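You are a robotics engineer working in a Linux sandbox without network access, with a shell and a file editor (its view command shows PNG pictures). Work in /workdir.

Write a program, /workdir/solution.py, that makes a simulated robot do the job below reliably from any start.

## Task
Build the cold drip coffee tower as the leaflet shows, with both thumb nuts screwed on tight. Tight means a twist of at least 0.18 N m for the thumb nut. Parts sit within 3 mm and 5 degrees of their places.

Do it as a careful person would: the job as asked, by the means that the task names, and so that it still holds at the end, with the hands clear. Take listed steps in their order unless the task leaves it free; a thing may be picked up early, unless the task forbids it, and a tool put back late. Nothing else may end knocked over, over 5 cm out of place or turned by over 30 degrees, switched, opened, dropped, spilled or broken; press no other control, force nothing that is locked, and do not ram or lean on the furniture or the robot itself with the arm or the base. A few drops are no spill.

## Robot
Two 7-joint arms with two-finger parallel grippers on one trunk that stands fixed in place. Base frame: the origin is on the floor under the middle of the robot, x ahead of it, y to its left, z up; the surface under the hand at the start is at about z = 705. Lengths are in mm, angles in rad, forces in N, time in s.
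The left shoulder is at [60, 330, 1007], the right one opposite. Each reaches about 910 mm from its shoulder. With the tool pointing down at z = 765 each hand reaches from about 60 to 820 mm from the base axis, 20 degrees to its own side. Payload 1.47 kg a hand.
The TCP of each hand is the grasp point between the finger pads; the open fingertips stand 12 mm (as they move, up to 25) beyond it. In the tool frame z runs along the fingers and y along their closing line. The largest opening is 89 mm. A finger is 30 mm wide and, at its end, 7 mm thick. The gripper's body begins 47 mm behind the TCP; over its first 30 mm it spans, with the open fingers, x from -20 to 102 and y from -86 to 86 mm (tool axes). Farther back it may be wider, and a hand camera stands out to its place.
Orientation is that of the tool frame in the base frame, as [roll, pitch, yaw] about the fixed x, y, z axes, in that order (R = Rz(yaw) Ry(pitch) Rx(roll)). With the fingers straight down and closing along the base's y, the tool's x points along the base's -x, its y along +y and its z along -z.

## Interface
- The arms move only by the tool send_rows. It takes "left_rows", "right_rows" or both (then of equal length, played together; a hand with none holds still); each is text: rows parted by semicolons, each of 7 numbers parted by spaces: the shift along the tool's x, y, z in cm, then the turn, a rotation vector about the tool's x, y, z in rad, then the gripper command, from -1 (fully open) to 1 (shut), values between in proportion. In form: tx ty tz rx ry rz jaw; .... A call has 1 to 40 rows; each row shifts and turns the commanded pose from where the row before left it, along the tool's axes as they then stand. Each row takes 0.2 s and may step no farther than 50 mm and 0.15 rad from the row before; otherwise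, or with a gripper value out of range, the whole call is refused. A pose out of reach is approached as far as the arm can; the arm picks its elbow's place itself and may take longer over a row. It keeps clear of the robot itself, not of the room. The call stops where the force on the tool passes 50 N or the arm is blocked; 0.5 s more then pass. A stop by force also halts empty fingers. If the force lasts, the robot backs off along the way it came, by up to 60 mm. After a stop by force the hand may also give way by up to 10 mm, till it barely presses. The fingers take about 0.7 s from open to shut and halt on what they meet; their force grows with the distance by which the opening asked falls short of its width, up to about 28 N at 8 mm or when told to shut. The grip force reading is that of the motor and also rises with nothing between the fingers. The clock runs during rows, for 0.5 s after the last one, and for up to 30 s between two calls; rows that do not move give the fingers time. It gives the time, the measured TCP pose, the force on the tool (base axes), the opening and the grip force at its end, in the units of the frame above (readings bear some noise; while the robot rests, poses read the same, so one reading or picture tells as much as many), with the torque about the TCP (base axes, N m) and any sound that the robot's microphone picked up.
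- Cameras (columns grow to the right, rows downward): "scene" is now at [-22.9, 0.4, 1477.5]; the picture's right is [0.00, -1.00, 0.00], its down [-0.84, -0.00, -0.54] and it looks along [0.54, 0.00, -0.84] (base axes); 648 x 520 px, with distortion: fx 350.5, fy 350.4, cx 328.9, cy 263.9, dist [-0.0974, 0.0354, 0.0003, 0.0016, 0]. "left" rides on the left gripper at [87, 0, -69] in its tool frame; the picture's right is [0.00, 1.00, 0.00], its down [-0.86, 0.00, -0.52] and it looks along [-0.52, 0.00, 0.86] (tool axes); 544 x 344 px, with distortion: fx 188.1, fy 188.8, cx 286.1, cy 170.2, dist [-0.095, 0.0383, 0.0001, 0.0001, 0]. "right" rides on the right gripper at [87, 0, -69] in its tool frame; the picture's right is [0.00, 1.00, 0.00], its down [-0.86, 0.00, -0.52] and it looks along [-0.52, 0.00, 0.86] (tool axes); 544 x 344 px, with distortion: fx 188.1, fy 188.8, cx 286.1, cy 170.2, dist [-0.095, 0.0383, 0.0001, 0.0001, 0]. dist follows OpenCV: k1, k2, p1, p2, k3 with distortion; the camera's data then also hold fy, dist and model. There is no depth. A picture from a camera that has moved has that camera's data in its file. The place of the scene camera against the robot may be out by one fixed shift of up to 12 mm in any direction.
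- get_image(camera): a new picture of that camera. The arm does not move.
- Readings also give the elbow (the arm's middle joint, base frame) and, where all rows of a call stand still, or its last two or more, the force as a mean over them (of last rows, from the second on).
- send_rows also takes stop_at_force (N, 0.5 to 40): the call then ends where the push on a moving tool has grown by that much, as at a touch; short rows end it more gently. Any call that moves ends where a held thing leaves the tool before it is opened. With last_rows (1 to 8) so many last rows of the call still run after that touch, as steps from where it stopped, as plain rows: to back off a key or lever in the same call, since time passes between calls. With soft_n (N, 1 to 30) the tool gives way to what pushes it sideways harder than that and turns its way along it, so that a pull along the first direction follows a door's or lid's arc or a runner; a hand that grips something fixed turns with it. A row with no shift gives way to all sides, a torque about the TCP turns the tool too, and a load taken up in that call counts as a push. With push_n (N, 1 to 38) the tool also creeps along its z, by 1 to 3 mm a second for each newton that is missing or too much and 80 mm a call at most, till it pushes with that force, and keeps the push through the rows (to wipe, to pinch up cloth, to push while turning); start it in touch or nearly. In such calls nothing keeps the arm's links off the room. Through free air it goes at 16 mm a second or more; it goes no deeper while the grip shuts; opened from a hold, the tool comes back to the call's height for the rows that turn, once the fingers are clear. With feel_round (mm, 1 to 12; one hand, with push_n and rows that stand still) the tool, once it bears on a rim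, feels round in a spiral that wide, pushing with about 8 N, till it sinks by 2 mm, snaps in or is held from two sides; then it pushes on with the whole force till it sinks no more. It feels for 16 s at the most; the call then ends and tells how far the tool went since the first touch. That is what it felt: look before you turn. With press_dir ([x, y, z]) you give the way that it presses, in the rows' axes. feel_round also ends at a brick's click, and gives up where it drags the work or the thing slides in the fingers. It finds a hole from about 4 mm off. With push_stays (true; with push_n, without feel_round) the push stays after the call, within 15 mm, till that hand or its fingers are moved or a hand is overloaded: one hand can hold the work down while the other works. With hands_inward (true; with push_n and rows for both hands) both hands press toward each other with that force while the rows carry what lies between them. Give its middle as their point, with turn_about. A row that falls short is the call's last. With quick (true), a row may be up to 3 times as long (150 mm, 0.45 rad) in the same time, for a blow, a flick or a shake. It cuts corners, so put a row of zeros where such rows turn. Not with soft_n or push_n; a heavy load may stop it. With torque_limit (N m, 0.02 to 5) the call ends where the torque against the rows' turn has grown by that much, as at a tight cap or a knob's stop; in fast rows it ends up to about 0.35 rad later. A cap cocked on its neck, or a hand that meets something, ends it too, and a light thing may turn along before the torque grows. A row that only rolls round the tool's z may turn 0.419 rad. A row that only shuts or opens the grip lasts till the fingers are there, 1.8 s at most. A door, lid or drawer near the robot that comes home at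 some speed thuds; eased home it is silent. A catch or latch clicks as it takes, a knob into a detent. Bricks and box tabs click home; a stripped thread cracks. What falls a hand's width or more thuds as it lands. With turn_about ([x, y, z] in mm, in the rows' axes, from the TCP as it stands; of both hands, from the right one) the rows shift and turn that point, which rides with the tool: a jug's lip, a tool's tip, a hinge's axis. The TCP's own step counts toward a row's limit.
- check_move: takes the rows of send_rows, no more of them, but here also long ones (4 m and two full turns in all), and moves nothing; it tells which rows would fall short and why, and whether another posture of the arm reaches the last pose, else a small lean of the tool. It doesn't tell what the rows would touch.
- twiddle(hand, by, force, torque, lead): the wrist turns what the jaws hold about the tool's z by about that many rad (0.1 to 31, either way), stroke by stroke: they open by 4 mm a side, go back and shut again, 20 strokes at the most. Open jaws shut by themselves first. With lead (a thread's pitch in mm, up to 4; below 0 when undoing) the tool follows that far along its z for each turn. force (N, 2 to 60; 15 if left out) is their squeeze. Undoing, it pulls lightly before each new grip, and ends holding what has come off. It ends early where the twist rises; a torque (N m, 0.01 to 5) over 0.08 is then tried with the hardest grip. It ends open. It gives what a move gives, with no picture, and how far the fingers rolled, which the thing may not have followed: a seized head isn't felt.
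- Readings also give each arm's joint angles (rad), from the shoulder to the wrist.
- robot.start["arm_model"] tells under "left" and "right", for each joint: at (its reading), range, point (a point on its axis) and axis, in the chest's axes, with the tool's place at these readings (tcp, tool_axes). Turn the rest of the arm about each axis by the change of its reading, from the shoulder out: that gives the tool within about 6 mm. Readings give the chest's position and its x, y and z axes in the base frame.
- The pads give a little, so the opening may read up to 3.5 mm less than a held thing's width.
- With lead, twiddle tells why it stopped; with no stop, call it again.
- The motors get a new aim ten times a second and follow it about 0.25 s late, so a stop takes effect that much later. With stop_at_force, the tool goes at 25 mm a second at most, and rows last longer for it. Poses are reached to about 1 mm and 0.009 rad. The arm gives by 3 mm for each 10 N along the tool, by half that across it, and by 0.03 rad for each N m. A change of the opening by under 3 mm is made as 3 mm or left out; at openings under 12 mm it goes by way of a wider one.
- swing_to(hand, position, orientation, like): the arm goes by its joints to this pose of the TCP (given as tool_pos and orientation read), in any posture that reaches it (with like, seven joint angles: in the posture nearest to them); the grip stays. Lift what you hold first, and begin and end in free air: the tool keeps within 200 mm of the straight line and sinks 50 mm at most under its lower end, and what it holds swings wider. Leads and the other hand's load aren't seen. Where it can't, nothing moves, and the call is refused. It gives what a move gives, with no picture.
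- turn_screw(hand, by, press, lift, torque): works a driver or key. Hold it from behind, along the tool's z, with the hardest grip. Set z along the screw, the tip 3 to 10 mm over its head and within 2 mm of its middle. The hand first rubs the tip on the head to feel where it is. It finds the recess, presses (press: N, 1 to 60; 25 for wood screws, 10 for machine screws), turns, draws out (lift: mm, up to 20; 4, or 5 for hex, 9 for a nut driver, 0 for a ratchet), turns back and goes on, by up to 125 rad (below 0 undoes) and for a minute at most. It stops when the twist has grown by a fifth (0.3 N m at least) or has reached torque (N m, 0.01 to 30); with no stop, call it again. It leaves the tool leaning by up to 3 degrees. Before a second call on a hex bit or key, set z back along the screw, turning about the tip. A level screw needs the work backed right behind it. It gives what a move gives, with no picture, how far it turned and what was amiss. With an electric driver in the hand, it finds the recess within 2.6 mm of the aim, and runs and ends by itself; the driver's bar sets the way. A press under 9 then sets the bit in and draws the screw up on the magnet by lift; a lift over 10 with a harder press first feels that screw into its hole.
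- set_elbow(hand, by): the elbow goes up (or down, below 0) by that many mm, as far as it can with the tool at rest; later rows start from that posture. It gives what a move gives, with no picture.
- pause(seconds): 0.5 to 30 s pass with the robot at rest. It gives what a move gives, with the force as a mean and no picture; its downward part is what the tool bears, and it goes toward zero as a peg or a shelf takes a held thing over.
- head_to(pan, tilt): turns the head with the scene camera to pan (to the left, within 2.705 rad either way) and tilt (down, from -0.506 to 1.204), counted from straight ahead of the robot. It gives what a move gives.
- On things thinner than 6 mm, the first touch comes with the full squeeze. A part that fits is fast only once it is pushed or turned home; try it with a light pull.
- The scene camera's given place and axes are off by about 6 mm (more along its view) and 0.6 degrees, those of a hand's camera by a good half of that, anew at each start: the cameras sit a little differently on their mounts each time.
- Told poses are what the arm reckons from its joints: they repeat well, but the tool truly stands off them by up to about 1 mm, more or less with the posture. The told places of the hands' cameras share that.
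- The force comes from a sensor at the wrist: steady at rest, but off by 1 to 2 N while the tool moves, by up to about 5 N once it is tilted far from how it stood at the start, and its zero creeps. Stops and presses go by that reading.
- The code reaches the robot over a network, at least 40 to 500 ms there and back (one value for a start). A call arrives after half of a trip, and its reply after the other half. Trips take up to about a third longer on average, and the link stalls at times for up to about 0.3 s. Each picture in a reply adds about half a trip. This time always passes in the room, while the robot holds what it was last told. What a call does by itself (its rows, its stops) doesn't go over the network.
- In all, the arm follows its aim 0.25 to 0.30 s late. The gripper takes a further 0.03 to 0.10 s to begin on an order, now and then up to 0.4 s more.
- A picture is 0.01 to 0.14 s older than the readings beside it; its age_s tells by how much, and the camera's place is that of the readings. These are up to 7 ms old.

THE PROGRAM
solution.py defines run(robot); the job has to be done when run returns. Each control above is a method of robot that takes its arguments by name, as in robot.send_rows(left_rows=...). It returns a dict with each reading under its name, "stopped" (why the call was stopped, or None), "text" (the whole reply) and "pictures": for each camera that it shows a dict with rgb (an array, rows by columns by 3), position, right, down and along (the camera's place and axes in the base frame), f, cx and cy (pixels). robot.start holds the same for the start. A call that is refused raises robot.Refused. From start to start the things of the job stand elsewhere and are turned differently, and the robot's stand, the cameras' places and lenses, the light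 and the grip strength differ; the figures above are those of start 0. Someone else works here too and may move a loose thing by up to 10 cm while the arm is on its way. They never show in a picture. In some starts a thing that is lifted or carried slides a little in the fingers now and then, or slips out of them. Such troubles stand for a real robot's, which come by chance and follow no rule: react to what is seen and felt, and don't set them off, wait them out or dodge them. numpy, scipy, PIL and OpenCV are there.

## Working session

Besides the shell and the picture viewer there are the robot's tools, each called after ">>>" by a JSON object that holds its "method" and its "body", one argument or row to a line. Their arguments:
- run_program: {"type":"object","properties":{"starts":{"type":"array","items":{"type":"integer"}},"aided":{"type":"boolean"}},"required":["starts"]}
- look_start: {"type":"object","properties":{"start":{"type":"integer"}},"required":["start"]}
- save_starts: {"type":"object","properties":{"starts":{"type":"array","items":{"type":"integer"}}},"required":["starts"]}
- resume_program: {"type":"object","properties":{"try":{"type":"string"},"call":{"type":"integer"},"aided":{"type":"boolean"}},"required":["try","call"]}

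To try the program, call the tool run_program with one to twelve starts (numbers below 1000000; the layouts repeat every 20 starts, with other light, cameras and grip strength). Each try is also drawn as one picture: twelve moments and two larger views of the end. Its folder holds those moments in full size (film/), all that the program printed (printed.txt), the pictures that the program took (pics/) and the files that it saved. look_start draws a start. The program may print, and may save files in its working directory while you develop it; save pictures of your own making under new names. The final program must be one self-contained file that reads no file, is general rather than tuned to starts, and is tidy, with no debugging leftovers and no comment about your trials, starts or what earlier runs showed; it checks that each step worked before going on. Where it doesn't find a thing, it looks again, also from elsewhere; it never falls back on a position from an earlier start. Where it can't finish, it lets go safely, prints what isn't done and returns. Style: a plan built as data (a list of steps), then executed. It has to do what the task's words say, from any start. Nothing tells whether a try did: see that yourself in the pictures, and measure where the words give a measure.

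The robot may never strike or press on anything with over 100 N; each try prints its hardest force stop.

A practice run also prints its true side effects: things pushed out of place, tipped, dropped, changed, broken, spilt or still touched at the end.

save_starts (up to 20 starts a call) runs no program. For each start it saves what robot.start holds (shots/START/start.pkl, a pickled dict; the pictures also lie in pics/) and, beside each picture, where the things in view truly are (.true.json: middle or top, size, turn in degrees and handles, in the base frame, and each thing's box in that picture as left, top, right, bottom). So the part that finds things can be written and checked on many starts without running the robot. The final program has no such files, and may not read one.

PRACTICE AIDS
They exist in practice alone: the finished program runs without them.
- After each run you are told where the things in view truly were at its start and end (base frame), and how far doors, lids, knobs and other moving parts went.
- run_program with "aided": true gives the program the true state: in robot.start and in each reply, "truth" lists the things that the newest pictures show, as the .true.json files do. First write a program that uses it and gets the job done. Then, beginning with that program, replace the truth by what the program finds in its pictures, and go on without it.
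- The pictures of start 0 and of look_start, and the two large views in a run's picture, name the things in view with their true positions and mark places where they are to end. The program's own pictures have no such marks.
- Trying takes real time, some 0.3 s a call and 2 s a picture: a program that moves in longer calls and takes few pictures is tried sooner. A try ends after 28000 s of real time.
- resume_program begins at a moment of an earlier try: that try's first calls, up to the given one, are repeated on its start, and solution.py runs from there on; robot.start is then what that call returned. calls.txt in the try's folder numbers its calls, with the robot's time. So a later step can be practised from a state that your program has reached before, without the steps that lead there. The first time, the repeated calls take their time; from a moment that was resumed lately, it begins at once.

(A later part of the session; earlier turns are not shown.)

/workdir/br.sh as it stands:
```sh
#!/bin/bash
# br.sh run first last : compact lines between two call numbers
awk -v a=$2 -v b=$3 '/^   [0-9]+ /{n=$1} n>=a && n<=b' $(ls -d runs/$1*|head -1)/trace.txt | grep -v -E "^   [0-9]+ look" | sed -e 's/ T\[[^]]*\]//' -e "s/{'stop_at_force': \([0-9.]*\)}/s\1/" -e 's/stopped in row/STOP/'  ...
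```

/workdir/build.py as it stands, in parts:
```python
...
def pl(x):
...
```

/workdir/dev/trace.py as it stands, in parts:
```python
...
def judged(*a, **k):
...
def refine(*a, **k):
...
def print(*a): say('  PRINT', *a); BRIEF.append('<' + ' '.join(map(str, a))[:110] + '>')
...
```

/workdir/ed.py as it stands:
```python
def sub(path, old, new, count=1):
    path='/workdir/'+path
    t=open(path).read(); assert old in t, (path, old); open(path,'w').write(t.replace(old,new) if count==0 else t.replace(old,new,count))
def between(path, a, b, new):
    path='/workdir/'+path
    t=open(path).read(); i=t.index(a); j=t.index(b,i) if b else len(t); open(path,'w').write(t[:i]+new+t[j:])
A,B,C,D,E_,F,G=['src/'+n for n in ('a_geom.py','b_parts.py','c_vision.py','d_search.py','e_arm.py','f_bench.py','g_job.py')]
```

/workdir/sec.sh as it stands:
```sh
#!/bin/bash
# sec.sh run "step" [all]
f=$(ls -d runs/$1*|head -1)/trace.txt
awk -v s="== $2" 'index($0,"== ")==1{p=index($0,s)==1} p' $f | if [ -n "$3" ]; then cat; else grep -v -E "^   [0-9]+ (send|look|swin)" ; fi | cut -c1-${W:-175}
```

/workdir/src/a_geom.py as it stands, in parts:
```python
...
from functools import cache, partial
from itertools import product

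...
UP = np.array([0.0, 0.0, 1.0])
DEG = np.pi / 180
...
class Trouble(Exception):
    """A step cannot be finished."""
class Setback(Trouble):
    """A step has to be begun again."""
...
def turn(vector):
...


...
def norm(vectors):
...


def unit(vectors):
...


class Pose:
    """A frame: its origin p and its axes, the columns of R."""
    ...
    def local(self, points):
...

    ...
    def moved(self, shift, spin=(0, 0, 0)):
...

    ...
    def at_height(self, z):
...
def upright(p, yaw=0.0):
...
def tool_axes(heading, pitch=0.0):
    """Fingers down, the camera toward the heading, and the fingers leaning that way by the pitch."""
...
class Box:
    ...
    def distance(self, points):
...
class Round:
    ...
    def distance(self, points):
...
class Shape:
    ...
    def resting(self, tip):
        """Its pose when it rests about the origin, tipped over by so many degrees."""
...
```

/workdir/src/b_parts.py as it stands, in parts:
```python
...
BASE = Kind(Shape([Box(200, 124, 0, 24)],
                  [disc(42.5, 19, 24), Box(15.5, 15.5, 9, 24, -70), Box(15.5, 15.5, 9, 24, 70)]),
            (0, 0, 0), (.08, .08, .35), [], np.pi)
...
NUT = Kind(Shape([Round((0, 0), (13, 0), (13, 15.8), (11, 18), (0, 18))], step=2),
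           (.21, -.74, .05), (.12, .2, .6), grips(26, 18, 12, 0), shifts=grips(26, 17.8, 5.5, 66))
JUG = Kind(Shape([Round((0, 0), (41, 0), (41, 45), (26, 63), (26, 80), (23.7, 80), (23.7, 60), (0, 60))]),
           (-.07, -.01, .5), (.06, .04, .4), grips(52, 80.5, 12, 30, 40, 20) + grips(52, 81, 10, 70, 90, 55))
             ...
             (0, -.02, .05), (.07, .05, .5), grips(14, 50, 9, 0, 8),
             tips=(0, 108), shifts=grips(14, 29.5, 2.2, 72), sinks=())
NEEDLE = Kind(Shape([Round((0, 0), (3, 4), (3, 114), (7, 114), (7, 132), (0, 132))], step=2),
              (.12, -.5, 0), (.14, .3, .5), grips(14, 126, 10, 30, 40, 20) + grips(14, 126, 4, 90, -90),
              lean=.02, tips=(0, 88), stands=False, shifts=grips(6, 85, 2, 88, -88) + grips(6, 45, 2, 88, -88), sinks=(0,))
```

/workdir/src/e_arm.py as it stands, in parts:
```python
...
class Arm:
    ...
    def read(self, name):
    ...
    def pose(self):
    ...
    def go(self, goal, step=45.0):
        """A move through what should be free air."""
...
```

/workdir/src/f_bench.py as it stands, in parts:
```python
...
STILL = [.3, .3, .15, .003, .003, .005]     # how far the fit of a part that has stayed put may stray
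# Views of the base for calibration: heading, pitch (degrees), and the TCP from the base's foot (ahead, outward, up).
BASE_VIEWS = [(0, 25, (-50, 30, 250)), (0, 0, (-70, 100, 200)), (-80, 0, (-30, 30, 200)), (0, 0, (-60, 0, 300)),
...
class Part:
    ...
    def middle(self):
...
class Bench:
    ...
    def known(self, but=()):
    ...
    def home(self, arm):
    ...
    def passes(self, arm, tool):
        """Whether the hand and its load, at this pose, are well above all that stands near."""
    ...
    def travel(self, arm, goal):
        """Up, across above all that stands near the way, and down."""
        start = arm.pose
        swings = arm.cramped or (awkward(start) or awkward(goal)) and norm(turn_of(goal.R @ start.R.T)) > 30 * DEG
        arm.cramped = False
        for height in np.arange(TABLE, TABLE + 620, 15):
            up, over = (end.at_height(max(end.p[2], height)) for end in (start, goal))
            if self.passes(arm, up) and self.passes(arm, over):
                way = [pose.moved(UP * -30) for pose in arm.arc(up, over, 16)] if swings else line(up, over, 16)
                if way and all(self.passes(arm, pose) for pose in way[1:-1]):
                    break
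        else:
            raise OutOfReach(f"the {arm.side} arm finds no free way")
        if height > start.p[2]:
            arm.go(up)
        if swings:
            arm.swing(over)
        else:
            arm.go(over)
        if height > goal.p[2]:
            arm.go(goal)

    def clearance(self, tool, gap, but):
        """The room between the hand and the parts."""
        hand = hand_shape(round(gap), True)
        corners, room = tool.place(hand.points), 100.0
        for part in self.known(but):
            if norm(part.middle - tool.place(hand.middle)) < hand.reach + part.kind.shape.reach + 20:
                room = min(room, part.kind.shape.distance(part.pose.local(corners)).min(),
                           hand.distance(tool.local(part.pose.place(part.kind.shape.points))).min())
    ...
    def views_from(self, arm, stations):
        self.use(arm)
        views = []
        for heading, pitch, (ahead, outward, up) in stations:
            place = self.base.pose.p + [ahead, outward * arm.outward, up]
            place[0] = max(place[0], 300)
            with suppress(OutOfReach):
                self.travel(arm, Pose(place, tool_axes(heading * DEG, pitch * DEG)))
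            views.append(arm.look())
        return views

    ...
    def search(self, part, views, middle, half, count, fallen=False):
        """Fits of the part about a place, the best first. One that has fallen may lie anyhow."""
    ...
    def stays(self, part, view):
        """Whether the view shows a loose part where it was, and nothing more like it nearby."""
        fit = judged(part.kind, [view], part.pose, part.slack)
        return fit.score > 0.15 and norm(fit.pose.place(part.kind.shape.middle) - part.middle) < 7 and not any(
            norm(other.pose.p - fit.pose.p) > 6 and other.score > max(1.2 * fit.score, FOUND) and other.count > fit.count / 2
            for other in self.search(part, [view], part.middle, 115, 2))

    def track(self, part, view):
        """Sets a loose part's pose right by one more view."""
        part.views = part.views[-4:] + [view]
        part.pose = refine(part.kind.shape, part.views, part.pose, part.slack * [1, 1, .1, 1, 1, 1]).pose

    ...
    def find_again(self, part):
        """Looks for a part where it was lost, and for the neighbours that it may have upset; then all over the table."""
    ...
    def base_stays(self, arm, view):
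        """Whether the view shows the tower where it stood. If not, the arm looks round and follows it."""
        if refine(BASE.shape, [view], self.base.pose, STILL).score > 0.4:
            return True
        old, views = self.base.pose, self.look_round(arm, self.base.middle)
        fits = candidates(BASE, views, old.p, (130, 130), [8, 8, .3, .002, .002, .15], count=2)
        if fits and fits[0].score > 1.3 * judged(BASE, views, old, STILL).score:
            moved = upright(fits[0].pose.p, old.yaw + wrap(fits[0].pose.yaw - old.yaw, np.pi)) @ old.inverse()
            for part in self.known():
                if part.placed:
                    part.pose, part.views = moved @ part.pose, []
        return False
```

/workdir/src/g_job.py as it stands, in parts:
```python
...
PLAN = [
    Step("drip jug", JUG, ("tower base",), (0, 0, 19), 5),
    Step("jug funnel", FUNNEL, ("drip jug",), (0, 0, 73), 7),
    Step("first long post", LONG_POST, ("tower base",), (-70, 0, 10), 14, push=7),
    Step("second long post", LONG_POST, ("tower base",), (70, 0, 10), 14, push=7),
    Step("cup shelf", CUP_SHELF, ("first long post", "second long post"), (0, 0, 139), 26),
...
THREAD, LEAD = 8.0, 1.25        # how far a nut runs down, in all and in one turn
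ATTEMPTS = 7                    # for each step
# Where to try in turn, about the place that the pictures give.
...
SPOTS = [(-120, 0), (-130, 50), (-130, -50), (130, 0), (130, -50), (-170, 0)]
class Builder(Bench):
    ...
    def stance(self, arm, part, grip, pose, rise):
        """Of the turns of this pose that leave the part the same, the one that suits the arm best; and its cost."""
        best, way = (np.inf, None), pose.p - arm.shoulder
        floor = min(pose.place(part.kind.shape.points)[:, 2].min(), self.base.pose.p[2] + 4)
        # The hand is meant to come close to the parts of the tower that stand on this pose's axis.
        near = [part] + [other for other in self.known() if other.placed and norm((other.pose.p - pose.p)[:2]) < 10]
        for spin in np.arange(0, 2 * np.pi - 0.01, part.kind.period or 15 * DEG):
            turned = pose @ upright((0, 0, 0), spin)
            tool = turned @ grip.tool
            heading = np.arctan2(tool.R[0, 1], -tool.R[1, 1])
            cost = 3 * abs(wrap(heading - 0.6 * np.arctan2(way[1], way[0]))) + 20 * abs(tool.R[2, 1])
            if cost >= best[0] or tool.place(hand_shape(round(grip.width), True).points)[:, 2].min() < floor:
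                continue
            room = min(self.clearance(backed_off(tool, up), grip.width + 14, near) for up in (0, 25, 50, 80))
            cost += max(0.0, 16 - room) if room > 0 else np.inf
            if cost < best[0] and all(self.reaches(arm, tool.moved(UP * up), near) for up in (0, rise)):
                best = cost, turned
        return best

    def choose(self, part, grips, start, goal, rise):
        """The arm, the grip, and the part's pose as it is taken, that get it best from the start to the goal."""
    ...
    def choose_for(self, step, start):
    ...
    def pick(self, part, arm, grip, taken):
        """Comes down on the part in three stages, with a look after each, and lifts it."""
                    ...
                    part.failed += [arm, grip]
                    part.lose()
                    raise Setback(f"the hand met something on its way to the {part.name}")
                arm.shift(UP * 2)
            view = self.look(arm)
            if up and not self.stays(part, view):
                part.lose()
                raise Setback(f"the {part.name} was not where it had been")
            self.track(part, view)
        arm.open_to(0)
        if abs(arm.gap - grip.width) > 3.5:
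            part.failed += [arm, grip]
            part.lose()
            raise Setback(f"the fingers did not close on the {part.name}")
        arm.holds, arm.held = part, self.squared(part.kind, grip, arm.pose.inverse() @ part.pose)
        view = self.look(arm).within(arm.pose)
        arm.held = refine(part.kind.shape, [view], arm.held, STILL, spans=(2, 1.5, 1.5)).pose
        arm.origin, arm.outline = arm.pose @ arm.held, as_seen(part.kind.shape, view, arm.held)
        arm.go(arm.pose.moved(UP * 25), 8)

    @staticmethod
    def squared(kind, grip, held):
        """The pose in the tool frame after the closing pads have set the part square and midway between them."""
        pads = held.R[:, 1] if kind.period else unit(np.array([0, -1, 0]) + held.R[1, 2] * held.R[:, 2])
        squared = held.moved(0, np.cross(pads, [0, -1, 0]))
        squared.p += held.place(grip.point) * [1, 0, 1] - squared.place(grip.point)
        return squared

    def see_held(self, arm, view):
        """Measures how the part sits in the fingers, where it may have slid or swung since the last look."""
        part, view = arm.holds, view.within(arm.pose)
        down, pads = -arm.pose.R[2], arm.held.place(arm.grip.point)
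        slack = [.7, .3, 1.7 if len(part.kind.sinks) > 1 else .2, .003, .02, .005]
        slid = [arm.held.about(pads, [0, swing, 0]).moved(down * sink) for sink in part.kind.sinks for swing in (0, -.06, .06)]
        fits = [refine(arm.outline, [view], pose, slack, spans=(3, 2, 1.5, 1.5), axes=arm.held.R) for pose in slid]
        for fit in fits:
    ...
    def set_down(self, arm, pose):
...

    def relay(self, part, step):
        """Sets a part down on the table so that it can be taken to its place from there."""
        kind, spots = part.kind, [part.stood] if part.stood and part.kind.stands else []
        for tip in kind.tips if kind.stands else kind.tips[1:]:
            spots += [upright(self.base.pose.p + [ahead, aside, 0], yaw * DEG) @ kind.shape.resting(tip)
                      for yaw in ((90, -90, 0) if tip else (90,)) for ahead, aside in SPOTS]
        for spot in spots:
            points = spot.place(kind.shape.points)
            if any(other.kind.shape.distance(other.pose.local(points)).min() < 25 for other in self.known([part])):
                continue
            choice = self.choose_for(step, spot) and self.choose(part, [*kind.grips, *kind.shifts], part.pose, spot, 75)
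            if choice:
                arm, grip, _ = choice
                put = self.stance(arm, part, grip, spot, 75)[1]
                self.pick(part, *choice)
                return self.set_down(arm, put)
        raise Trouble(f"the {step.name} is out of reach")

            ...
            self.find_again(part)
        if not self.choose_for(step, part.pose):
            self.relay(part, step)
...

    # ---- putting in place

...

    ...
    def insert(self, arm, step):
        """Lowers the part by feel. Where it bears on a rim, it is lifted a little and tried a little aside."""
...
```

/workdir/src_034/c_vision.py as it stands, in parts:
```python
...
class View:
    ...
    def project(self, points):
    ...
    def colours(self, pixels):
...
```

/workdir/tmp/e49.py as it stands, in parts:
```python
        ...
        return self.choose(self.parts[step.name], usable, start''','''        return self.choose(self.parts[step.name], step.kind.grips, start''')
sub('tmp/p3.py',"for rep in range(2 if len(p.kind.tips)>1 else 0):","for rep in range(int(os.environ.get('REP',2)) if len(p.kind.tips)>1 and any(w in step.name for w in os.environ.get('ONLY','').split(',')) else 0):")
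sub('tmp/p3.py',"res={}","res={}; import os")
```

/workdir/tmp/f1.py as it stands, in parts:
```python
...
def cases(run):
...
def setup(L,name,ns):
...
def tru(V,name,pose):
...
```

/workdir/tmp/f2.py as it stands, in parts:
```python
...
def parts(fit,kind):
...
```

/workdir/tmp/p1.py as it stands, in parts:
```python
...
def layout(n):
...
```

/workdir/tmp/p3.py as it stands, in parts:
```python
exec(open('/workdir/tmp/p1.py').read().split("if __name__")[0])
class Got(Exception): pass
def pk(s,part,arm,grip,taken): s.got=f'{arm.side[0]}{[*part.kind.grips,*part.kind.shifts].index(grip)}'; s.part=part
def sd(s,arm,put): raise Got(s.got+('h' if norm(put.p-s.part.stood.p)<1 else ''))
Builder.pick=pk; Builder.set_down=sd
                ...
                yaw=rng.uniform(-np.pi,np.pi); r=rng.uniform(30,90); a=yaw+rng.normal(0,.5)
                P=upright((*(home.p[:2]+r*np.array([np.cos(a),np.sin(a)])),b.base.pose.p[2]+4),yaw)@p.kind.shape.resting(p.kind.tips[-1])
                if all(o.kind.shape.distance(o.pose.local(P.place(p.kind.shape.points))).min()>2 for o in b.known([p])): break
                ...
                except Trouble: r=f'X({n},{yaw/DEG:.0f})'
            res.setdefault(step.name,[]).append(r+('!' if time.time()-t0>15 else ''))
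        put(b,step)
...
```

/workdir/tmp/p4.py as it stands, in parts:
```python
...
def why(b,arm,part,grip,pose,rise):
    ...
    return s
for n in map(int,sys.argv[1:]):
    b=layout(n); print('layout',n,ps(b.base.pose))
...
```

```bash
cd /workdir; cat > tmp/e50.py <<'EOF'
import sys; sys.path.insert(0,'/workdir')
from ed import *
sub(A,'from itertools import product','from itertools import chain, product')
sub(F,'''        if height > start.p[2]:
            arm.go(up)
''','''        if height > start.p[2]:
            try:
                arm.go(up)
            except OutOfReach:
                arm.go(up.moved(60 * unit(self.home(arm).at_height(height).p - up.p)))
''')
sub(F,'''        if height > goal.p[2]:
            arm.go(goal)
''','''        if height > goal.p[2]:
            arm.go(goal, 30)

    def visit(self, arm, station):
        """Goes to a place to look from: higher where the tower is in the way, and no farther than the arm gets."""
        while not self.passes(arm, station):
            station = station.moved(UP * 15)
        with suppress(OutOfReach):
            self.travel(arm, station)
''')
sub(F,'''            with suppress(OutOfReach):
                self.travel(arm, Pose(place, tool_axes(heading * DEG, pitch * DEG)))
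''','''            self.visit(arm, Pose(place, tool_axes(heading * DEG, pitch * DEG)))
''')
sub(F,'''            with suppress(OutOfReach):
                self.travel(arm, Pose([max(place[0] + ahead, 300), place[1] + aside, height], tool_axes(0, 20 * DEG)))
''','''            self.visit(arm, Pose([max(place[0] + ahead, 300), place[1] + aside, height], tool_axes(0, 20 * DEG)))
''')
sub(F,'fit = judged(part.kind, [view], part.pose, part.slack)\n','fit = judged(part.kind, [view], part.pose, part.slack * SAME_HEIGHT)\n')
sub(F,'part.slack * [1, 1, .1, 1, 1, 1]','part.slack * SAME_HEIGHT')
sub(F,'# Views of the base for','SAME_HEIGHT = [1, 1, .1, 1, 1, 1]           # narrows a fit\'s slack, since one view hardly tells the height\n# Views of the base for')
sub(F,'''        if refine(BASE.shape, [view], self.base.pose, STILL).score > 0.4:
''','''        fit = refine(BASE.shape, [view], self.base.pose, STILL)
        if fit.score > 0.4 or fit.count < 80:
''')
sub(F,'"""Whether the view shows the tower where it stood. If not, the arm looks round and follows it."""','"""Whether the tower stands where it stood, as far as the view tells. If not, the arm looks round for it."""')
sub(F,'''    def track(self, part, view):''','''    @staticmethod
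    def shows_bore(part, view):
        """Whether the end of a nut that is taken for its closed top has a dark middle."""
        face = part.pose.place(UP * part.kind.shape.height + [np.zeros(3), *(8 * turn(UP * way)[0] for way in range(6))])
        middle, *ring = view.colours(view.project(face))[:, 0]
        return unit(view.camera.p - face[0]) @ part.pose.R[:, 2] > 0.5 and middle < 0.6 * np.median(ring)

    def track(self, part, view):''')
sub(G,'''            self.track(part, view)
''','''            self.track(part, view)
            if part.kind is NUT and self.shows_bore(part, view):
                part.pose = part.pose @ Pose(UP * NUT.shape.height, turn([np.pi, 0, 0]))
                raise Setback(f"the {part.name} lies the other way round")
''')
sub(G,'for up in (0, 25, 50, 80))','for up in (0, 25, 50, 80, 150, 220))')
between(G,'    def relay(self','    # ---- putting in place','''    def spots_for(self, part):
        """The poses in which the part could be set down, clear of all others."""
        kind, places = part.kind, [self.base.pose.p + [ahead, aside, 0] for ahead, aside in SPOTS]
        if kind.stands and part.stood:
            places.insert(0, part.stood.p)
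        spots = [upright(place, yaw * DEG) @ kind.shape.resting(tip) for tip in kind.tips if tip or kind.stands
                 for place in places for yaw in ((90, -90, 0) if tip else (90,))]
        return [spot for spot in spots if all(
            other.kind.shape.distance(other.pose.local(spot.place(kind.shape.points))).min() > 25
            for other in self.known([part]))]

    def relay(self, part, step):
        """Sets a part down so that it can be taken to its place from there, or else so that it can be set down so."""
        grips, spots = [*part.kind.grips, *part.kind.shifts], self.spots_for(part)
        good = [spot for spot in spots if self.choose_for(step, spot)]
        fair = (spot for spot in spots if any(self.choose(part, grips, spot, goal, 75) for goal in good[:2]))
        for spot in chain(good, fair):
            choice = self.choose(part, grips, part.pose, spot, 75)
            if choice:
                arm, grip, _ = choice
                put = self.stance(arm, part, grip, spot, 75)[1]
                self.pick(part, *choice)
                return self.set_down(arm, put)
        raise Trouble(f"the {step.name} is out of reach")

    def fetch(self, step):
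        part = self.parts[step.name]
        if not part.pose:
            self.find_again(part)
        for _ in range(3):
            choice = self.choose_for(step, part.pose)
            if choice:
                return self.pick(part, *choice)
            self.relay(part, step)
        raise Setback(f"the {step.name} lies badly")

''')
sub(G,'ATTEMPTS = 7 ','ATTEMPTS = 10')
sub(B,'grips(26, 18, 12, 0), shifts=grips(26, 17.8, 5.5, 66))','grips(26, 18, 12, 0),\n           shifts=grips(26, 17.8, 5.5, 66) + grips(26, 9, 9, 90, -90) + grips(26, 0.2, 5.5, 114))')
sub(B,'shifts=grips(14, 29.5, 2.2, 72),','shifts=grips(14, 29.5, 2.2, 72) + grips(14, 43, 4, 108, -72),')
sub('tmp/p3.py',"@p.kind.shape.resting(p.kind.tips[-1])","@p.kind.shape.resting(180 if 'nut' in step.name and rep%3==0 else p.kind.tips[-1])")
sub('tmp/p3.py',"raise Got(s.got+('h' if norm(put.p-s.part.stood.p)<1 else ''))","raise Got(s.got+('h' if norm(put.p-s.part.stood.p)<35 else '')+('L' if put.tilt>1 else ''))")
sub('tmp/p3.py',"r+('!' if time.time()-t0>15 else '')","r+(f'!{time.time()-t0:.0f}' if time.time()-t0>15 else '')")
EOF
python3 tmp/e50.py; export OMP_NUM_THREADS=1 REP=4 ONLY=sieve,nut; (timeout 560 python3 tmp/p3.py 3 8 > tmp/pa.txt & timeout 560 python3 tmp/p3.py 10 17 > tmp/pb.txt; wait; cat tmp/pa.txt tmp/pb.txt)
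```

```text
sieve disc         Rl2h X(3,30)!19 X(3,-8)!17 Rl2h X(8,-62)!19 Rl2h X(8,-22) X(8,-8)!15
first thumb nut    X(3,164)!29 Rr1h Rr1h X(3,141)!33 X(8,-113)!25 Rr1h Rr1h X(8,-126)!27
second thumb nut   X(3,98)!23 Rr1h Rr3hL!20 X(3,-73)!28 X(8,-174)!25 Rr1h Rr1h X(8,-61)!31
sieve disc         Rl2h X(10,-126)!22 X(10,68)!22 X(10,27)!27 Rl2h X(17,-47)!17 X(17,-89)!16 X(17,-116)
first thumb nut    X(10,156)!35 Rr1h Rr1h X(10,38)!32 X(17,24)!20 Rr1h Rr1h X(17,177)!24
second thumb nut   X(10,-124)!35 Rr1h Rr1h X(10,54)!37 X(17,57)!47 Rr1 Rr1 X(17,147)!50
```

```bash
cd /workdir; python3 - <<'EOF'
from ed import *
sub(B,'grips(26, 0.2, 5.5, 114)','grips(26, 0.2, 5.5, -114)')
sub(B,'108, -72','108, -108')
sub(G,'((90, -90, 0) if tip','((90, -90, 180, 0) if tip')
EOF
export OMP_NUM_THREADS=1 REP=4 ONLY=sieve,nut; (timeout 560 python3 tmp/p3.py 3 8 > tmp/pa.txt & timeout 560 python3 tmp/p3.py 10 17 > tmp/pb.txt; wait; cat tmp/pa.txt tmp/pb.txt)
```

```text
sieve disc         Rl2h X(3,30)!30 X(3,-8)!28 Rl2h X(8,-62)!20 Rl2h X(8,-22)!22 X(8,-8)!22
first thumb nut    Rr4hL!23 Rr1h Rr1h Rr4hL!22 Rr4hL!17 Rr1h Rr1h Rr4hL!20
second thumb nut   Rr4hL!17 Rr1h Rr3hL!18 Rr4hL!18 Rr4hL!24 Rr1h Rr1h Rr4hL!30
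sieve disc         Rl2h X(10,-126)!22 X(10,68)!26 X(10,27)!29 Rl2h X(17,-47)!17 X(17,-89)!23 X(17,-116)!25
first thumb nut    Rr4hL!32 Rr1h Rr1h Rr4hL!24 Rr4hL!22 Rr1h Rr1h Rr4hL!25
second thumb nut   Rr4hL!29 Rr1h Rr1h Rr4hL!32 Rr4hL!32 Rr1 Rr1 Rr4hL!33
```

```bash
cd /workdir; cat > tmp/p5.py <<'EOF'
exec(open('/workdir/tmp/p4.py').read().split("for n in map")[0])
for n in (3,10):
    b=layout(n)
    for step in PLAN[:6]: put(b,step)
    step=PLAN[6]; p=b.parts[step.name]; S=b.spots_for(p)
    print(n,[(S_.p.round().tolist()[:2],round(S_.tilt/DEG)) for S_ in S[:9]],len(S))
    for y in (0,90,180,270):
        P=upright(p.stood.p,y*DEG)@p.kind.shape.resting(108); Q=upright(b.base.pose.p+[-120,0,0],y*DEG)@p.kind.shape.resting(108)
        print(y,[why(b,b.arms[0],p,g,P,80).replace('f','') for g in p.kind.shifts],[[why(b,a,p,g,Q,80).replace('f','') for a in b.arms] for g in p.kind.shifts])
EOF
python3 tmp/p5.py
```

```text
3 [([457.0, 197.0], 0), ([371.0, -140.0], 0), ([361.0, -90.0], 0), ([361.0, -190.0], 0), ([621.0, -140.0], 0), ([621.0, -190.0], 0), ([321.0, -140.0], 0), ([457.0, 173.0], 108), ([457.0, 221.0], 108)] 35
0 ['c', '+', '+'] [['c', 'c'], ['c', 'c'], ['+', '+']]
90 ['c', 'c', 'c'] [['+', '+'], ['+', '+'], ['+', '+']]
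180 ['+', '+', '+'] [['+', '+'], ['+', '+'], ['c', 'c']]
270 ['c', 'c', '+'] [['k', '+'], ['+', '+'], ['+', '+']]
10 [([562.0, 289.0], 0), ([423.0, -46.0], 0), ([413.0, 4.0], 0), ([413.0, -96.0], 0), ([673.0, -46.0], 0), ([673.0, -96.0], 0), ([373.0, -46.0], 0), ([562.0, 265.0], 108), ([562.0, 313.0], 108)] 32
0 ['c', '+', '+'] [['c', 'c'], ['c', 'c'], ['+', '+']]
90 ['c', 'c', 'c'] [['+', '+'], ['+', '+'], ['+', '+']]
180 ['+', '+', '+'] [['+', '+'], ['+', '+'], ['c', 'c']]
270 ['c', 'c', '+'] [['+', '+'], ['+', '+'], ['+', '+']]
```

```bash
cd /workdir; python3 build.py trace topple t1 "036_start143:first thumb nut"
```

```text
resume 036_start143 call 826
1612 lines
```

>>> {"method": "resume_program", "body": {
  "try": "036_start143",
  "call": 826,
  "aided": true
}}

```text
start 143: the program ran to its end; ended at 2199 s after 410 calls; force stops 0; side effects: none; picture: runs/037_start143/film.png
truly, at the start (base frame, mm): tower base middle [491.0, -140.0, 717.0], turned -80.0 degrees; long post middle [600.0, -337.0, 792.0], turned -86.0 degrees; short post middle [609.0, -477.0, 762.0], turned -86.0 degrees; long post middle [605.0, -407.0, 792.0], turned -86.0 degrees; short post middle [614.0, -546.0, 762.0], turned -86.0 degrees; drip jug middle [562.0, 53.0, 749.0], turned -85.0 degrees; jug funnel middle [379.0, 45.0, 719.0], turned -85.0 degrees; cup shelf middle [352.0, -393.0, 718.0], turned -87.0 degrees; grounds cup middle [558.0, 155.0, 741.0], turned -85.0 degrees; sieve disc middle [457.0, 197.0, 734.0], turned -85.0 degrees; cup lid middle [372.0, 140.0, 719.0], turned -85.0 degrees; flask shelf middle [525.0, -407.0, 723.0], turned -86.0 degrees; water flask middle [546.0, 256.0, 761.0], turned -85.0 degrees; valve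 needle middle [468.0, 98.0, 775.0], turned -85.0 degrees; flask lid middle [364.0, 234.0, 719.0], turned -85.0 degrees; thumb nut middle [449.0, -552.0, 718.0], turned -86.0 degrees
truly, at the end (base frame, mm): tower base middle [491.0, -140.0, 717.0], turned -80.0 degrees; long post middle [502.0, -209.0, 798.0], turned 9.0 degrees; short post middle [480.0, -72.0, 919.0], turned 7.0 degrees; long post middle [479.0, -72.0, 797.0], turned -83.0 degrees; short post middle [502.0, -209.0, 919.0], turned 10.0 degrees; drip jug middle [492.0, -141.0, 763.0], turned -106.0 degrees; jug funnel middle [492.0, -141.0, 806.0], turned -91.0 degrees; cup shelf middle [491.0, -141.0, 860.0], turned 99.0 degrees; grounds cup middle [490.0, -140.0, 868.0], turned -104.0 degrees; cup lid middle [490.0, -139.0, 903.0], turned -106.0 degrees; flask shelf middle [490.0, -140.0, 957.0], turned 99.0 degrees; water flask middle [491.0, -140.0, 993.0], turned -121.0 degrees; valve needle middle [485.0, 97.0, 739.0], turned -101.0 degrees; flask lid middle [492.0, -140.0, 1048.0], turned -106.0 degrees; thumb nut middle [448.0, -551.0, 722.0], turned -180.0 degrees; thumb nut middle [480.0, -72.0, 972.0], turned -75.0 degrees
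<first thumb nut: toppled>, [tilt 0 true [-0.8  0.4 -0.6] 180], <first thumb nut: the first thumb nut lies the other way round>, set_down, <first thumb nut: it found no way there; nothing moved>, <first thumb nut: it found no way there; nothing moved>, set_down, set_down, <first thumb nut: the first thumb nut was not where it had been>, [tilt 92 true [-0.4 -0.   4.6] 90], set_down, <first thumb nut: it found no way there; nothing moved>, set_down, set_down, set_down, <first thumb nut: it found no way there; nothing moved>, <first thumb nut: it found no way there; nothing moved>, set_down, set_down, <first thumb nut: it found no way there; nothing moved>, <first thumb nut: it found no way there; nothing moved>, <TROUBLE first thumb nut: no success in 10 attempts>, set_down, <second thumb nut: toppled>, [tilt 0 true None], 0.25/17, <valve needle: toppled>, <TROUBLE the valve needle is not to be found>, END, <The tower is built.>
```

```bash
cd /workdir; ./br.sh 037_start143 856 905 | grep -v -E "stays|track" | cut -c1-125 | head -70
```

```text
 856 send r [ 424.4 -545.9 833.1] F[-0.4 0.6 1.2] gap 42.2 j6 1.0 el 1296 
 857 send r [ 424.5 -546. 833.3] F[-0.3 0.5 1.2] gap 42.2 j6 1.0 el 1296 
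 859 send r [ 424. -546.3 761.4] F[-0.4 0.5 1.2] gap 42.2 j6 1.4 el 1245 s6 
 861 send r [ 424.8 -547.7 733.5] F[-0.6 0.6 1. ] gap 42.2 j6 1.4 el 1224 s6 
 863 send r [ 424.7 -547.8 733.6] F[-0.5 0.3 1.3] gap 26.5 j6 1.4 el 1224 
 865 send r [ 424.5 -547.2 757.9] F[-0.5 0.9 0.6] gap 25.8 j6 1.4 el 1244 
 set_down [ 449.4 -561. 722.6] y-118.9 t[ 0. 57.3]
 866 send r [ 424.6 -547.8 855.9] F[-0.3 0.8 0.3] gap 25.8 j6 1.1 el 1299 
 PRINT first thumb nut: it found no way there; nothing moved
 867 send r [ 424.7 -549.5 1171. ] F[-0.3 0.7 0.4] gap 25.8 j6 0.7 el 1258 
 PRINT first thumb nut: it found no way there; nothing moved
 set_down [ 443.3 -547.8 726.8] y-179.4 t[2.6 2.4]
 868 send r [ 424.3 -548.6 807.5] F[-0.3 0.7 0.7] gap 25.8 j6 1.2 el 1278 
 held d is [ 442.7 -548.5 800.8] y-179.4 t[2.6 2.2] 0.89 0.9 true [-2.1 0.1 0.1] 180
 870 send r [ 424.2 -548. 803.5] F[-0.4 0.8 0.8] gap 25.8 j6 1.2 el 1276 
 871 send r [ 425.6 -549.5 744.7] F[-0.4 0.7 0.6] gap 25.8 j6 1.4 el 1231 s3 
 872 send r [ 426.2 -550.2 733.3] F[-0.3 0.5 1.1] gap 25.8 j6 1.4 el 1221 s3 STOP 10 (right hand): the force on the tool chan
 lowered to -0.1 for -8 STOP
 873 send r [ 426.2 -550.2 733.3] F[-0.5 0.7 1.2] gap 36.4 j6 1.4 el 1221 
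 874 send r [ 425.4 -549.8 778.5] F[-0.6 0.8 0.9] gap 36.4 j6 1.3 el 1258 
 pick first thumb nut right grip 4 [ 444.6 -550.1 726.6] y90.6 t[2.6 2.2] tilt 177
 875 send r [ 424.9 -550.8 946. ] F[-0.3 0.7 0.9] gap 36.4 j6 0.8 el 1298 
 876 swin r [ 439.9 -532.5 944.7] F[-0.3 0.5 0.8] gap 36.4 j6 1.2 el 1303 
 877 send r [ 439.7 -532.7 834.7] F[-0.1 0.6 0.8] gap 36.4 j6 1.2 el 1279 
 878 send r [ 439.7 -532.5 834.7] F[-0.1 0.5 0.8] gap 42.5 j6 1.2 el 1279 
 880 send r [ 437.2 -532.2 766.1] F[-0.4 0.6 1. ] gap 42.5 j6 1.0 el 1262 s6 
 882 send r [ 442.1 -530.5 734.5] F[-0.2 0.4 1.4] gap 42.5 j6 1.3 el 1206 s6 STOP 8 (right hand): the force on the tool chang
 883 send r [ 442.3 -530.5 736.2] F[-0.2 0.6 0.8] gap 42.5 j6 1.3 el 1208 
 885 send r [ 441.6 -530.5 736.9] F[-2. 0.8 3.1] gap 25.5 j6 1.3 el 1208 
 887 send r [ 441.7 -530.4 761.6] F[-0.3 0.6 0.2] gap 25.5 j6 1.3 el 1226 
 set_down [ 449.4 -561. 722.6] y-118.9 t[ 0. 57.3]
 888 send r [ 441.4 -530.5 900.2] F[-0.2 0.5 0.2] gap 25.5 j6 1.3 el 1291 
 889 swin r [ 449.9 -574.7 899.9] F[-0.3 0.4 0.4] gap 25.5 j6 1.3 el 1274 
 890 send r [ 447.5 -574.1 814.7] F[-0.4 0.4 0.4] gap 25.5 j6 1.1 el 1254 
 held d is [ 447.9 -561.7 798.1] y-74.5 t[-0.2 57.3] 0.47 0.51 true [-0.8 -1.3 -0.2] 82
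 892 send r [ 449.3 -574. 809.3] F[-0.2 0.4 0.7] gap 25.5 j6 1.1 el 1252 
 893 send r [ 449.9 -574.2 750. ] F[-0.1 0.5 0.9] gap 25.5 j6 1.0 el 1229 s3 
 894 send r [ 449.4 -574.2 739.1] F[-0.4 0.4 1.1] gap 25.5 j6 1.0 el 1224 s3 STOP 10 (right hand): the force on the tool chan
 lowered to -0.1 for -8 STOP
 895 send r [ 449.4 -574.1 739.2] F[-0.3 0.3 1.2] gap 35.7 j6 1.0 el 1225 
 896 send r [ 449.3 -573.8 784.5] F[-0.2 0.5 1.3] gap 35.7 j6 1.1 el 1244 
 pick first thumb nut right grip 1 [ 449.8 -561.8 722.5] y105.5 t[-0.2 57.3] tilt 90
 897 send r [ 449.7 -574.5 809.8] F[-0.4 0.5 1. ] gap 35.7 j6 1.1 el 1252 
 898 send r [ 449.5 -535.2 851.4] F[0. 0.5 1. ] gap 35.7 j6 0.7 el 1298 
 899 send r [ 449.5 -535.2 851.4] F[-0.3 0.5 1. ] gap 41.5 j6 0.7 el 1299 
 PRINT first thumb nut: the first thumb nut was not where it had been
 find_again first thumb nut [ 449.7 -552.8 722.6]
 901 send r [ 449.5 -535.2 851.3] F[-0.2 0.3 1. ] gap 41.5 j6 0.7 el 1299 
 902 send r [ 448.7 -534.9 944.7] F[-0.2 0.4 0.7] gap 41.5 j6 0.9 el 1304 
 903 send r [ 419.8 -482.2 945.4] F[-0.3 0.5 0.8] gap 41.5 j6 0.7 el 1293 
 905 send r [ 419.2 -622.5 945. ] F[-0.2 0.7 0.9] gap 41.5 j6 0.7 el 1305 
```

```bash
cd /workdir; ./sec.sh 037_start143 "first thumb nut" | grep -E "pick|found|PRINT|set_down|held" | sed -e 's/first thumb nut//g' -e 's/\[0. 0. 0.\] \[0. 0. 0.\] //' -e 's/  */ /g' | cut -c1-100 | sed -n '16,44p'; cat > tmp/n3.py <<'EOF'
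exec(open('/workdir/tmp/f1.py').read().split("if __name__")[0])
L,name,near,ns=cases('037_start143')[-1]; b,V=setup(L,name,ns); print(name,ns,[ (t['centre'],t['tilt']) for t in V[0].d['truth'] if t['name']=='valve needle'])
ims=[]
for v in V:
    u=v.project(np.array([[485,97,739.]]))[0].astype(int); im=cv2.copyMakeBorder(np.clip(v.image,0,255).astype(np.uint8)[:,:,::-1],99,99,99,99,0)
    ims.append(cv2.resize(im[u[1]+99-60:u[1]+99+60,u[0]+99-60:u[0]+99+60],(300,300),interpolation=cv2.INTER_CUBIC))
cv2.imwrite('tmp/n1.png',np.hstack(ims))
for tips in ((0,88),(0,60,88),(0,88,116)):
    NEEDLE.tips=tips; F=b.search(b.parts[name],V,near,200,4,True)
    print(tips,' | '.join(f'{f.score:.2f} n{f.count} t{f.pose.tilt/DEG:.0f} e{tru(V,name,f.pose)}' for f in F[:4]))
EOF
python3 tmp/n3.py
```

```text
 PRINT : the was not where it had been
 found again [ 454.7 -561. 717.7] y-88.1 t[-2. 57.2] tilt 92 true [-0.4 -0. 4.6] 90
 pick right grip 1 [ 454.7 -561. 717.7] y-88.1 t[-2. 57.2] tilt 92
 set_down [ 449.4 -552. 709.6] y-15.0 t[0. 0.]
 PRINT : it found no way there; nothing moved
 set_down [ 455.2 -562.3 720.3] y-88.6 t[ 0.7 57.2]
 held d is [ 455.1 -562.1 795.5] y-90.3 t[ 0.7 57.2] 0.79 0.81 true [-0.2 1.1 2.1] 90
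 pick right grip 3 [ 456.4 -564.1 720.4] y96.3 t[ 0.7 57.2] tilt 94
 set_down [ 449.4 -561. 722.6] y-118.9 t[ 0. 57.3]
 held d is [ 449.8 -560.4 797.5] y-137.5 t[-0. 57.3] 0.62 0.64 true [-0.8 0.4 -0.5] 93
 pick right grip 1 [ 449.5 -561.8 722.2] y-152.0 t[ 0. 57.3] tilt 90
 set_down [ 449.4 -552. 709.6] y-15.0 t[0. 0.]
 PRINT : it found no way there; nothing moved
 PRINT : it found no way there; nothing moved
 set_down [ 450.8 -561.1 722.2] y105.8 t[ 0.1 57.3]
 held d is [ 451. -561.5 796.4] y101.6 t[-0.2 57.3] 0.66 0.67 true [-1. -1.5 -0.6] 89
 pick right grip 1 [ 450.8 -560.3 722.2] y95.7 t[ 0.3 57.3] tilt 89
 set_down [ 449.4 -552. 709.6] y-15.0 t[0. 0.]
 PRINT : it found no way there; nothing moved
 PRINT : it found no way there; nothing moved
 PRINT TROUBLE : no success in 10 attempts
 set_down [ 449.6 -561. 721.9] y95.2 t[ 1.2 57.3]
 held d is [ 449.5 -560.4 795.6] y94.9 t[ 1.2 57.3] 0.65 0.66 true [-0.7 -0.6 0.2] 89
valve needle [1165, 1167, 1169] [([485.0, 97.0, 739.0], 112)]
(0, 88) 0.13 n494 t89 e186/112 | 0.12 n737 t89 e134/112 | 0.11 n562 t3 e136/112 | 0.11 n738 t90 e213/112
(0, 60, 88) 0.15 n583 t57 e255/112 | 0.13 n494 t89 e186/112 | 0.12 n500 t60 e275/112 | 0.12 n737 t89 e134/112
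(0, 88, 116) 0.47 n742 t112 e4/112 | 0.47 n742 t112 e3/112 | 0.15 n631 t116 e152/112 | 0.15 n501 t114 e173/112
```

View /workdir/tmp/n1.png

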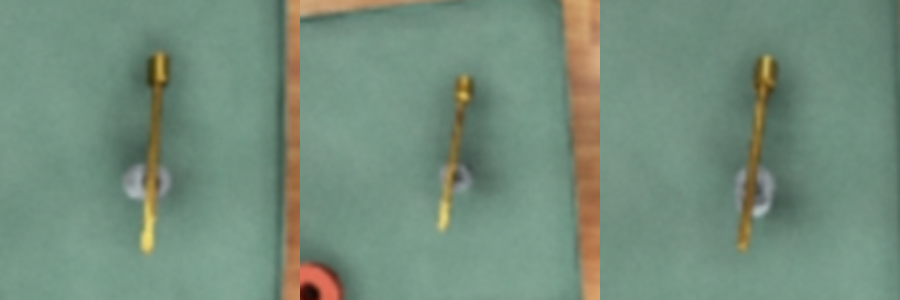

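```bash
cd /workdir; ls; wc -l src/*.py; cat build.py; cat src/e_arm.py
```

```text
br.sh
build.py
dev
dev_motion.py
dv.py
ed.py
lib.py
mont.py
pics
runs
sec.sh
shots
solution.py
src
src_024
src_034
start0
tmp
  232 src/a_geom.py
   92 src/b_parts.py
  166 src/c_vision.py
  135 src/d_search.py
  159 src/e_arm.py
  300 src/f_bench.py
  393 src/g_job.py
 1477 total
import glob,sys,pickle,numpy as np
parts=sorted(glob.glob('/workdir/src/[a-z]_*.py'))
text=''.join(open(f).read() for f in parts)
def pl(x):
    if isinstance(x,dict): return {k:pl(v) for k,v in x.items()}
    if isinstance(x,(list,tuple)): return [pl(v) for v in x]
    return x.tolist() if hasattr(x,'tolist') else x
for extra in sys.argv[1:]:
    if ':' in extra:      # run:first step[:last step]
        run,name,*last=extra.split(':'); d=glob.glob(f'/workdir/runs/{run}*')[0]; L=pickle.load(open(d+'/states.pkl','rb'))
        text+=f'\nRESUME = {(name,pl(L["states"][name]),pl(L["model"]))!r}\nLAST = {(last or [None])[0]!r}\n'; print('resume',d.split('/')[-1],'call',L['states'][name]['n'])
    else: text+='\n\n'+open('/workdir/dev/'+extra+'.py').read()
compile(text,'solution.py','exec')
open('/workdir/solution.py','w').write(text); print(len(text.splitlines()),'lines')


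# ---------------------------------------------------------------- arms

CAMERA = Pose([86.7, 0, -68.8], turn([-0.4258, -0.425, 1.5285]))       # a hand's camera in its tool frame
WIDEST = 89.0                   # the fingers' opening
FOLDED, STRETCHED = 200, 635    # how near to the shoulder and how far from it the wrist is taken


def line(start, goal, count):
    """Poses from start to goal. A wide turn goes by way of the hand's middle position, never round the back."""
    middle = start.R if norm(turn_of(goal.R @ start.R.T)) < 90 * DEG else tool_axes(0)
    first, last = turn_of(start.R @ middle.T), turn_of(goal.R @ middle.T)
    return [Pose(start.p + share * (goal.p - start.p), turn(first + share * (last - first)) @ middle)
            for share in np.linspace(0, 1, count + 1)]


def backed_off(tool, by):
    """The pose from which the open fingers come down past what they are to grip."""
    return tool.moved(by * unit(UP - tool.R[2, 1] * tool.R[:, 1]))


def awkward(tool):
    """Whether the hand lies flat or faces backward, so that straight moves may not lead there."""
    return tool.tilt < 135 * DEG or abs(tool.yaw) > 125 * DEG


class Arm:
    def __init__(self, robot, side):
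        self.robot, self.side, self.reply = robot, side, robot.start
        self.model = {key: np.array(value, float) for key, value in robot.start["arm_model"][side].items()}
        self.chest = Pose(robot.start["chest position"], np.transpose(robot.start["chest axes"]))
        self.shoulder = self.chest.place(self.model["point"][0])
        self.outward = np.sign(self.shoulder[1])
        self.mount, self.grey = Pose(), (85, 85, 85)        # the camera's true seat and its view of the base's grey
        self.bias = np.zeros(3)                             # the tool's place by its camera, less its reading
        self.opening = WIDEST
        self.cramped = False                                # whether its last move fell short
        self.holds, self.held = None, Pose()                # the part in the fingers and its pose in the tool frame
        self.grip, self.origin = None, None                 # how and where it was gripped,
        self.outline = None                                 # and its edges as they showed then

    def read(self, name):
        return np.array(self.reply[f"{self.side}_{name}"], float)

    @property
    def pose(self):
        return Pose(self.read("tool_pos") + self.bias, Rotation.from_euler("xyz", self.read("orientation")).as_matrix())

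    @property
    def gap(self):
        return float(self.read("finger_gap"))

    @property
    def force(self):
        return self.read("wrist_force")

    def forward(self, angles):
        """The tool's pose, and each joint's axis and point."""
        frame, axes, points = self.chest, [], []
        for axis, point, angle in zip(self.model["axis"], self.model["point"], angles - self.model["at"]):
            axes.append(frame.R @ axis)
            points.append(frame.place(point))
            spin = turn(axis * angle)
            frame = frame @ Pose(point - spin @ point, spin)
        return frame @ Pose(self.model["tcp"], self.model["tool_axes"].T), np.array(axes), np.array(points)

    def solve(self, pose, angles):
        """The joint angles near the given ones that reach the pose, or None."""
        middle = self.model["range"].mean(1)
        for _ in range(30):
            tool, axes, points = self.forward(angles)
            miss = np.r_[pose.p - tool.p, 300 * turn_of(pose.R @ tool.R.T)]
            if norm(miss) < 0.5:
                return angles
            slopes = np.vstack([np.cross(axes, tool.p - points).T, 300 * axes.T])
            change = slopes.T @ np.linalg.solve(slopes @ slopes.T + 100 * np.eye(6), miss)
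            angles = middle + wrap(angles + change / max(1, np.abs(change).max() / 0.3) - middle)
        return None

    def posture(self, pose):
        """Joint angles that reach the pose with ease, the elbow up and the wrist not bent back; or None."""
        way, (low, high) = pose.p - 240 * pose.R[:, 2] - self.shoulder, self.model["range"].T
        facing = np.arctan2(way[1], way[0]) * self.model["axis"][0][2]
        for swivel, twist in product((0, 0.8, -0.8), (0, 2, -2)) if norm(way) < 720 else ():
            angles = self.solve(pose, np.array([facing - swivel, 0.2, swivel, 1.8, twist, 1.2, 0]))
            if angles is not None and np.minimum(angles - low, high - angles).min() > 0.15 and angles[5] > -0.2:
                if FOLDED < norm(self.forward(angles)[2][4] - self.shoulder) < STRETCHED:
                    return angles
        return None

    def arc(self, start, goal, count):
        """The poses that a swing passes, or none where an end is out of reach."""
        first, last = self.solve(start, self.read("joint angles")), self.posture(goal)
        if first is None or last is None:
            return []
        return [self.forward(angles)[0] for angles in np.linspace(first, last, count + 1)]

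    def take(self, reply):
        self.reply = reply
        if self.holds and (self.gap < self.grip.width - 5 or "left the tool" in (reply["stopped"] or "")):
            part, self.holds = self.holds, None
            part.pose = self.pose @ self.held
            part.lose()
            raise Setback(f"the {part.name} slipped out of the fingers")
        return reply["stopped"]

    def send(self, rows, **options):
        jaw = 1 - 2 * self.opening / WIDEST
        text = ";".join(" ".join(f"{value:.5f}" for value in (*row, jaw)) for row in rows)
        return self.take(self.robot.send_rows(**{f"{self.side}_rows": text}, **options))

    def move(self, goal, step=45.0, **options):
        """Goes straight to the goal in rows of `step` mm. Tells why it stopped short, if it did."""
        start = self.pose
        ends = line(start, goal, 8)
        angle = sum(norm(turn_of(a.R.T @ b.R)) for a, b in zip(ends, ends[1:]))
        poses = line(start, goal, int(max(norm(goal.p - start.p) / step, angle / 0.13)) + 1)
        rows = [np.r_[a.local(b.p) / 10, turn_of(a.R.T @ b.R)] for a, b in zip(poses, poses[1:])]
        rows.append(np.zeros(6))
        for first in range(0, len(rows), 40):
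            stopped = self.send(rows[first:first + 40], **options)
            if stopped:
                return stopped
        self.cramped = norm(self.pose.p - goal.p) > 8 or norm(turn_of(self.pose.R @ goal.R.T)) > 0.1
        return "it fell short" if self.cramped else None

    def go(self, goal, step=45.0):
        """A move through what should be free air."""
        self.cramped = False
        stopped = self.move(goal, step)
        if stopped:
            raise (OutOfReach if self.cramped else Setback)(f"the {self.side} arm stopped on its way: {stopped}")

    def shift(self, by, step=45.0, **options):
        return self.move(self.pose.moved(by), step, **options)

    def roll(self, by, step, **options):
        """Turns the hand about its own axis, clockwise. Tells whether the twist rose to its limit."""
        count = int(abs(by) / step) + 1
        return "torque" in (self.send([np.r_[np.zeros(5), by / count]] * count + [np.zeros(6)], **options) or "")

    def open_to(self, opening):
        self.opening = float(np.clip(opening, 0, WIDEST))
        self.send([np.zeros(6)] * 2)

    def swing(self, goal):
        """Goes to the goal joint by joint, into the posture with the elbow up."""
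        orientation = Rotation.from_matrix(goal.R).as_euler("xyz").tolist()
        stopped = self.take(self.robot.swing_to(hand=self.side, position=goal.p.tolist(), orientation=orientation,
                                                like=self.posture(goal).tolist()))
        if stopped:
            raise Setback(f"the {self.side} arm stopped on its way: {stopped}")

    def look(self):
        view = View(self.robot.get_image(camera=self.side)["pictures"][self.side], self.mount, self.grey)
        self.bias = (view.told @ CAMERA.inverse()).p - self.read("tool_pos")
        view.masks.append((hand_shape(round(self.gap)), self.pose))
        return view
```

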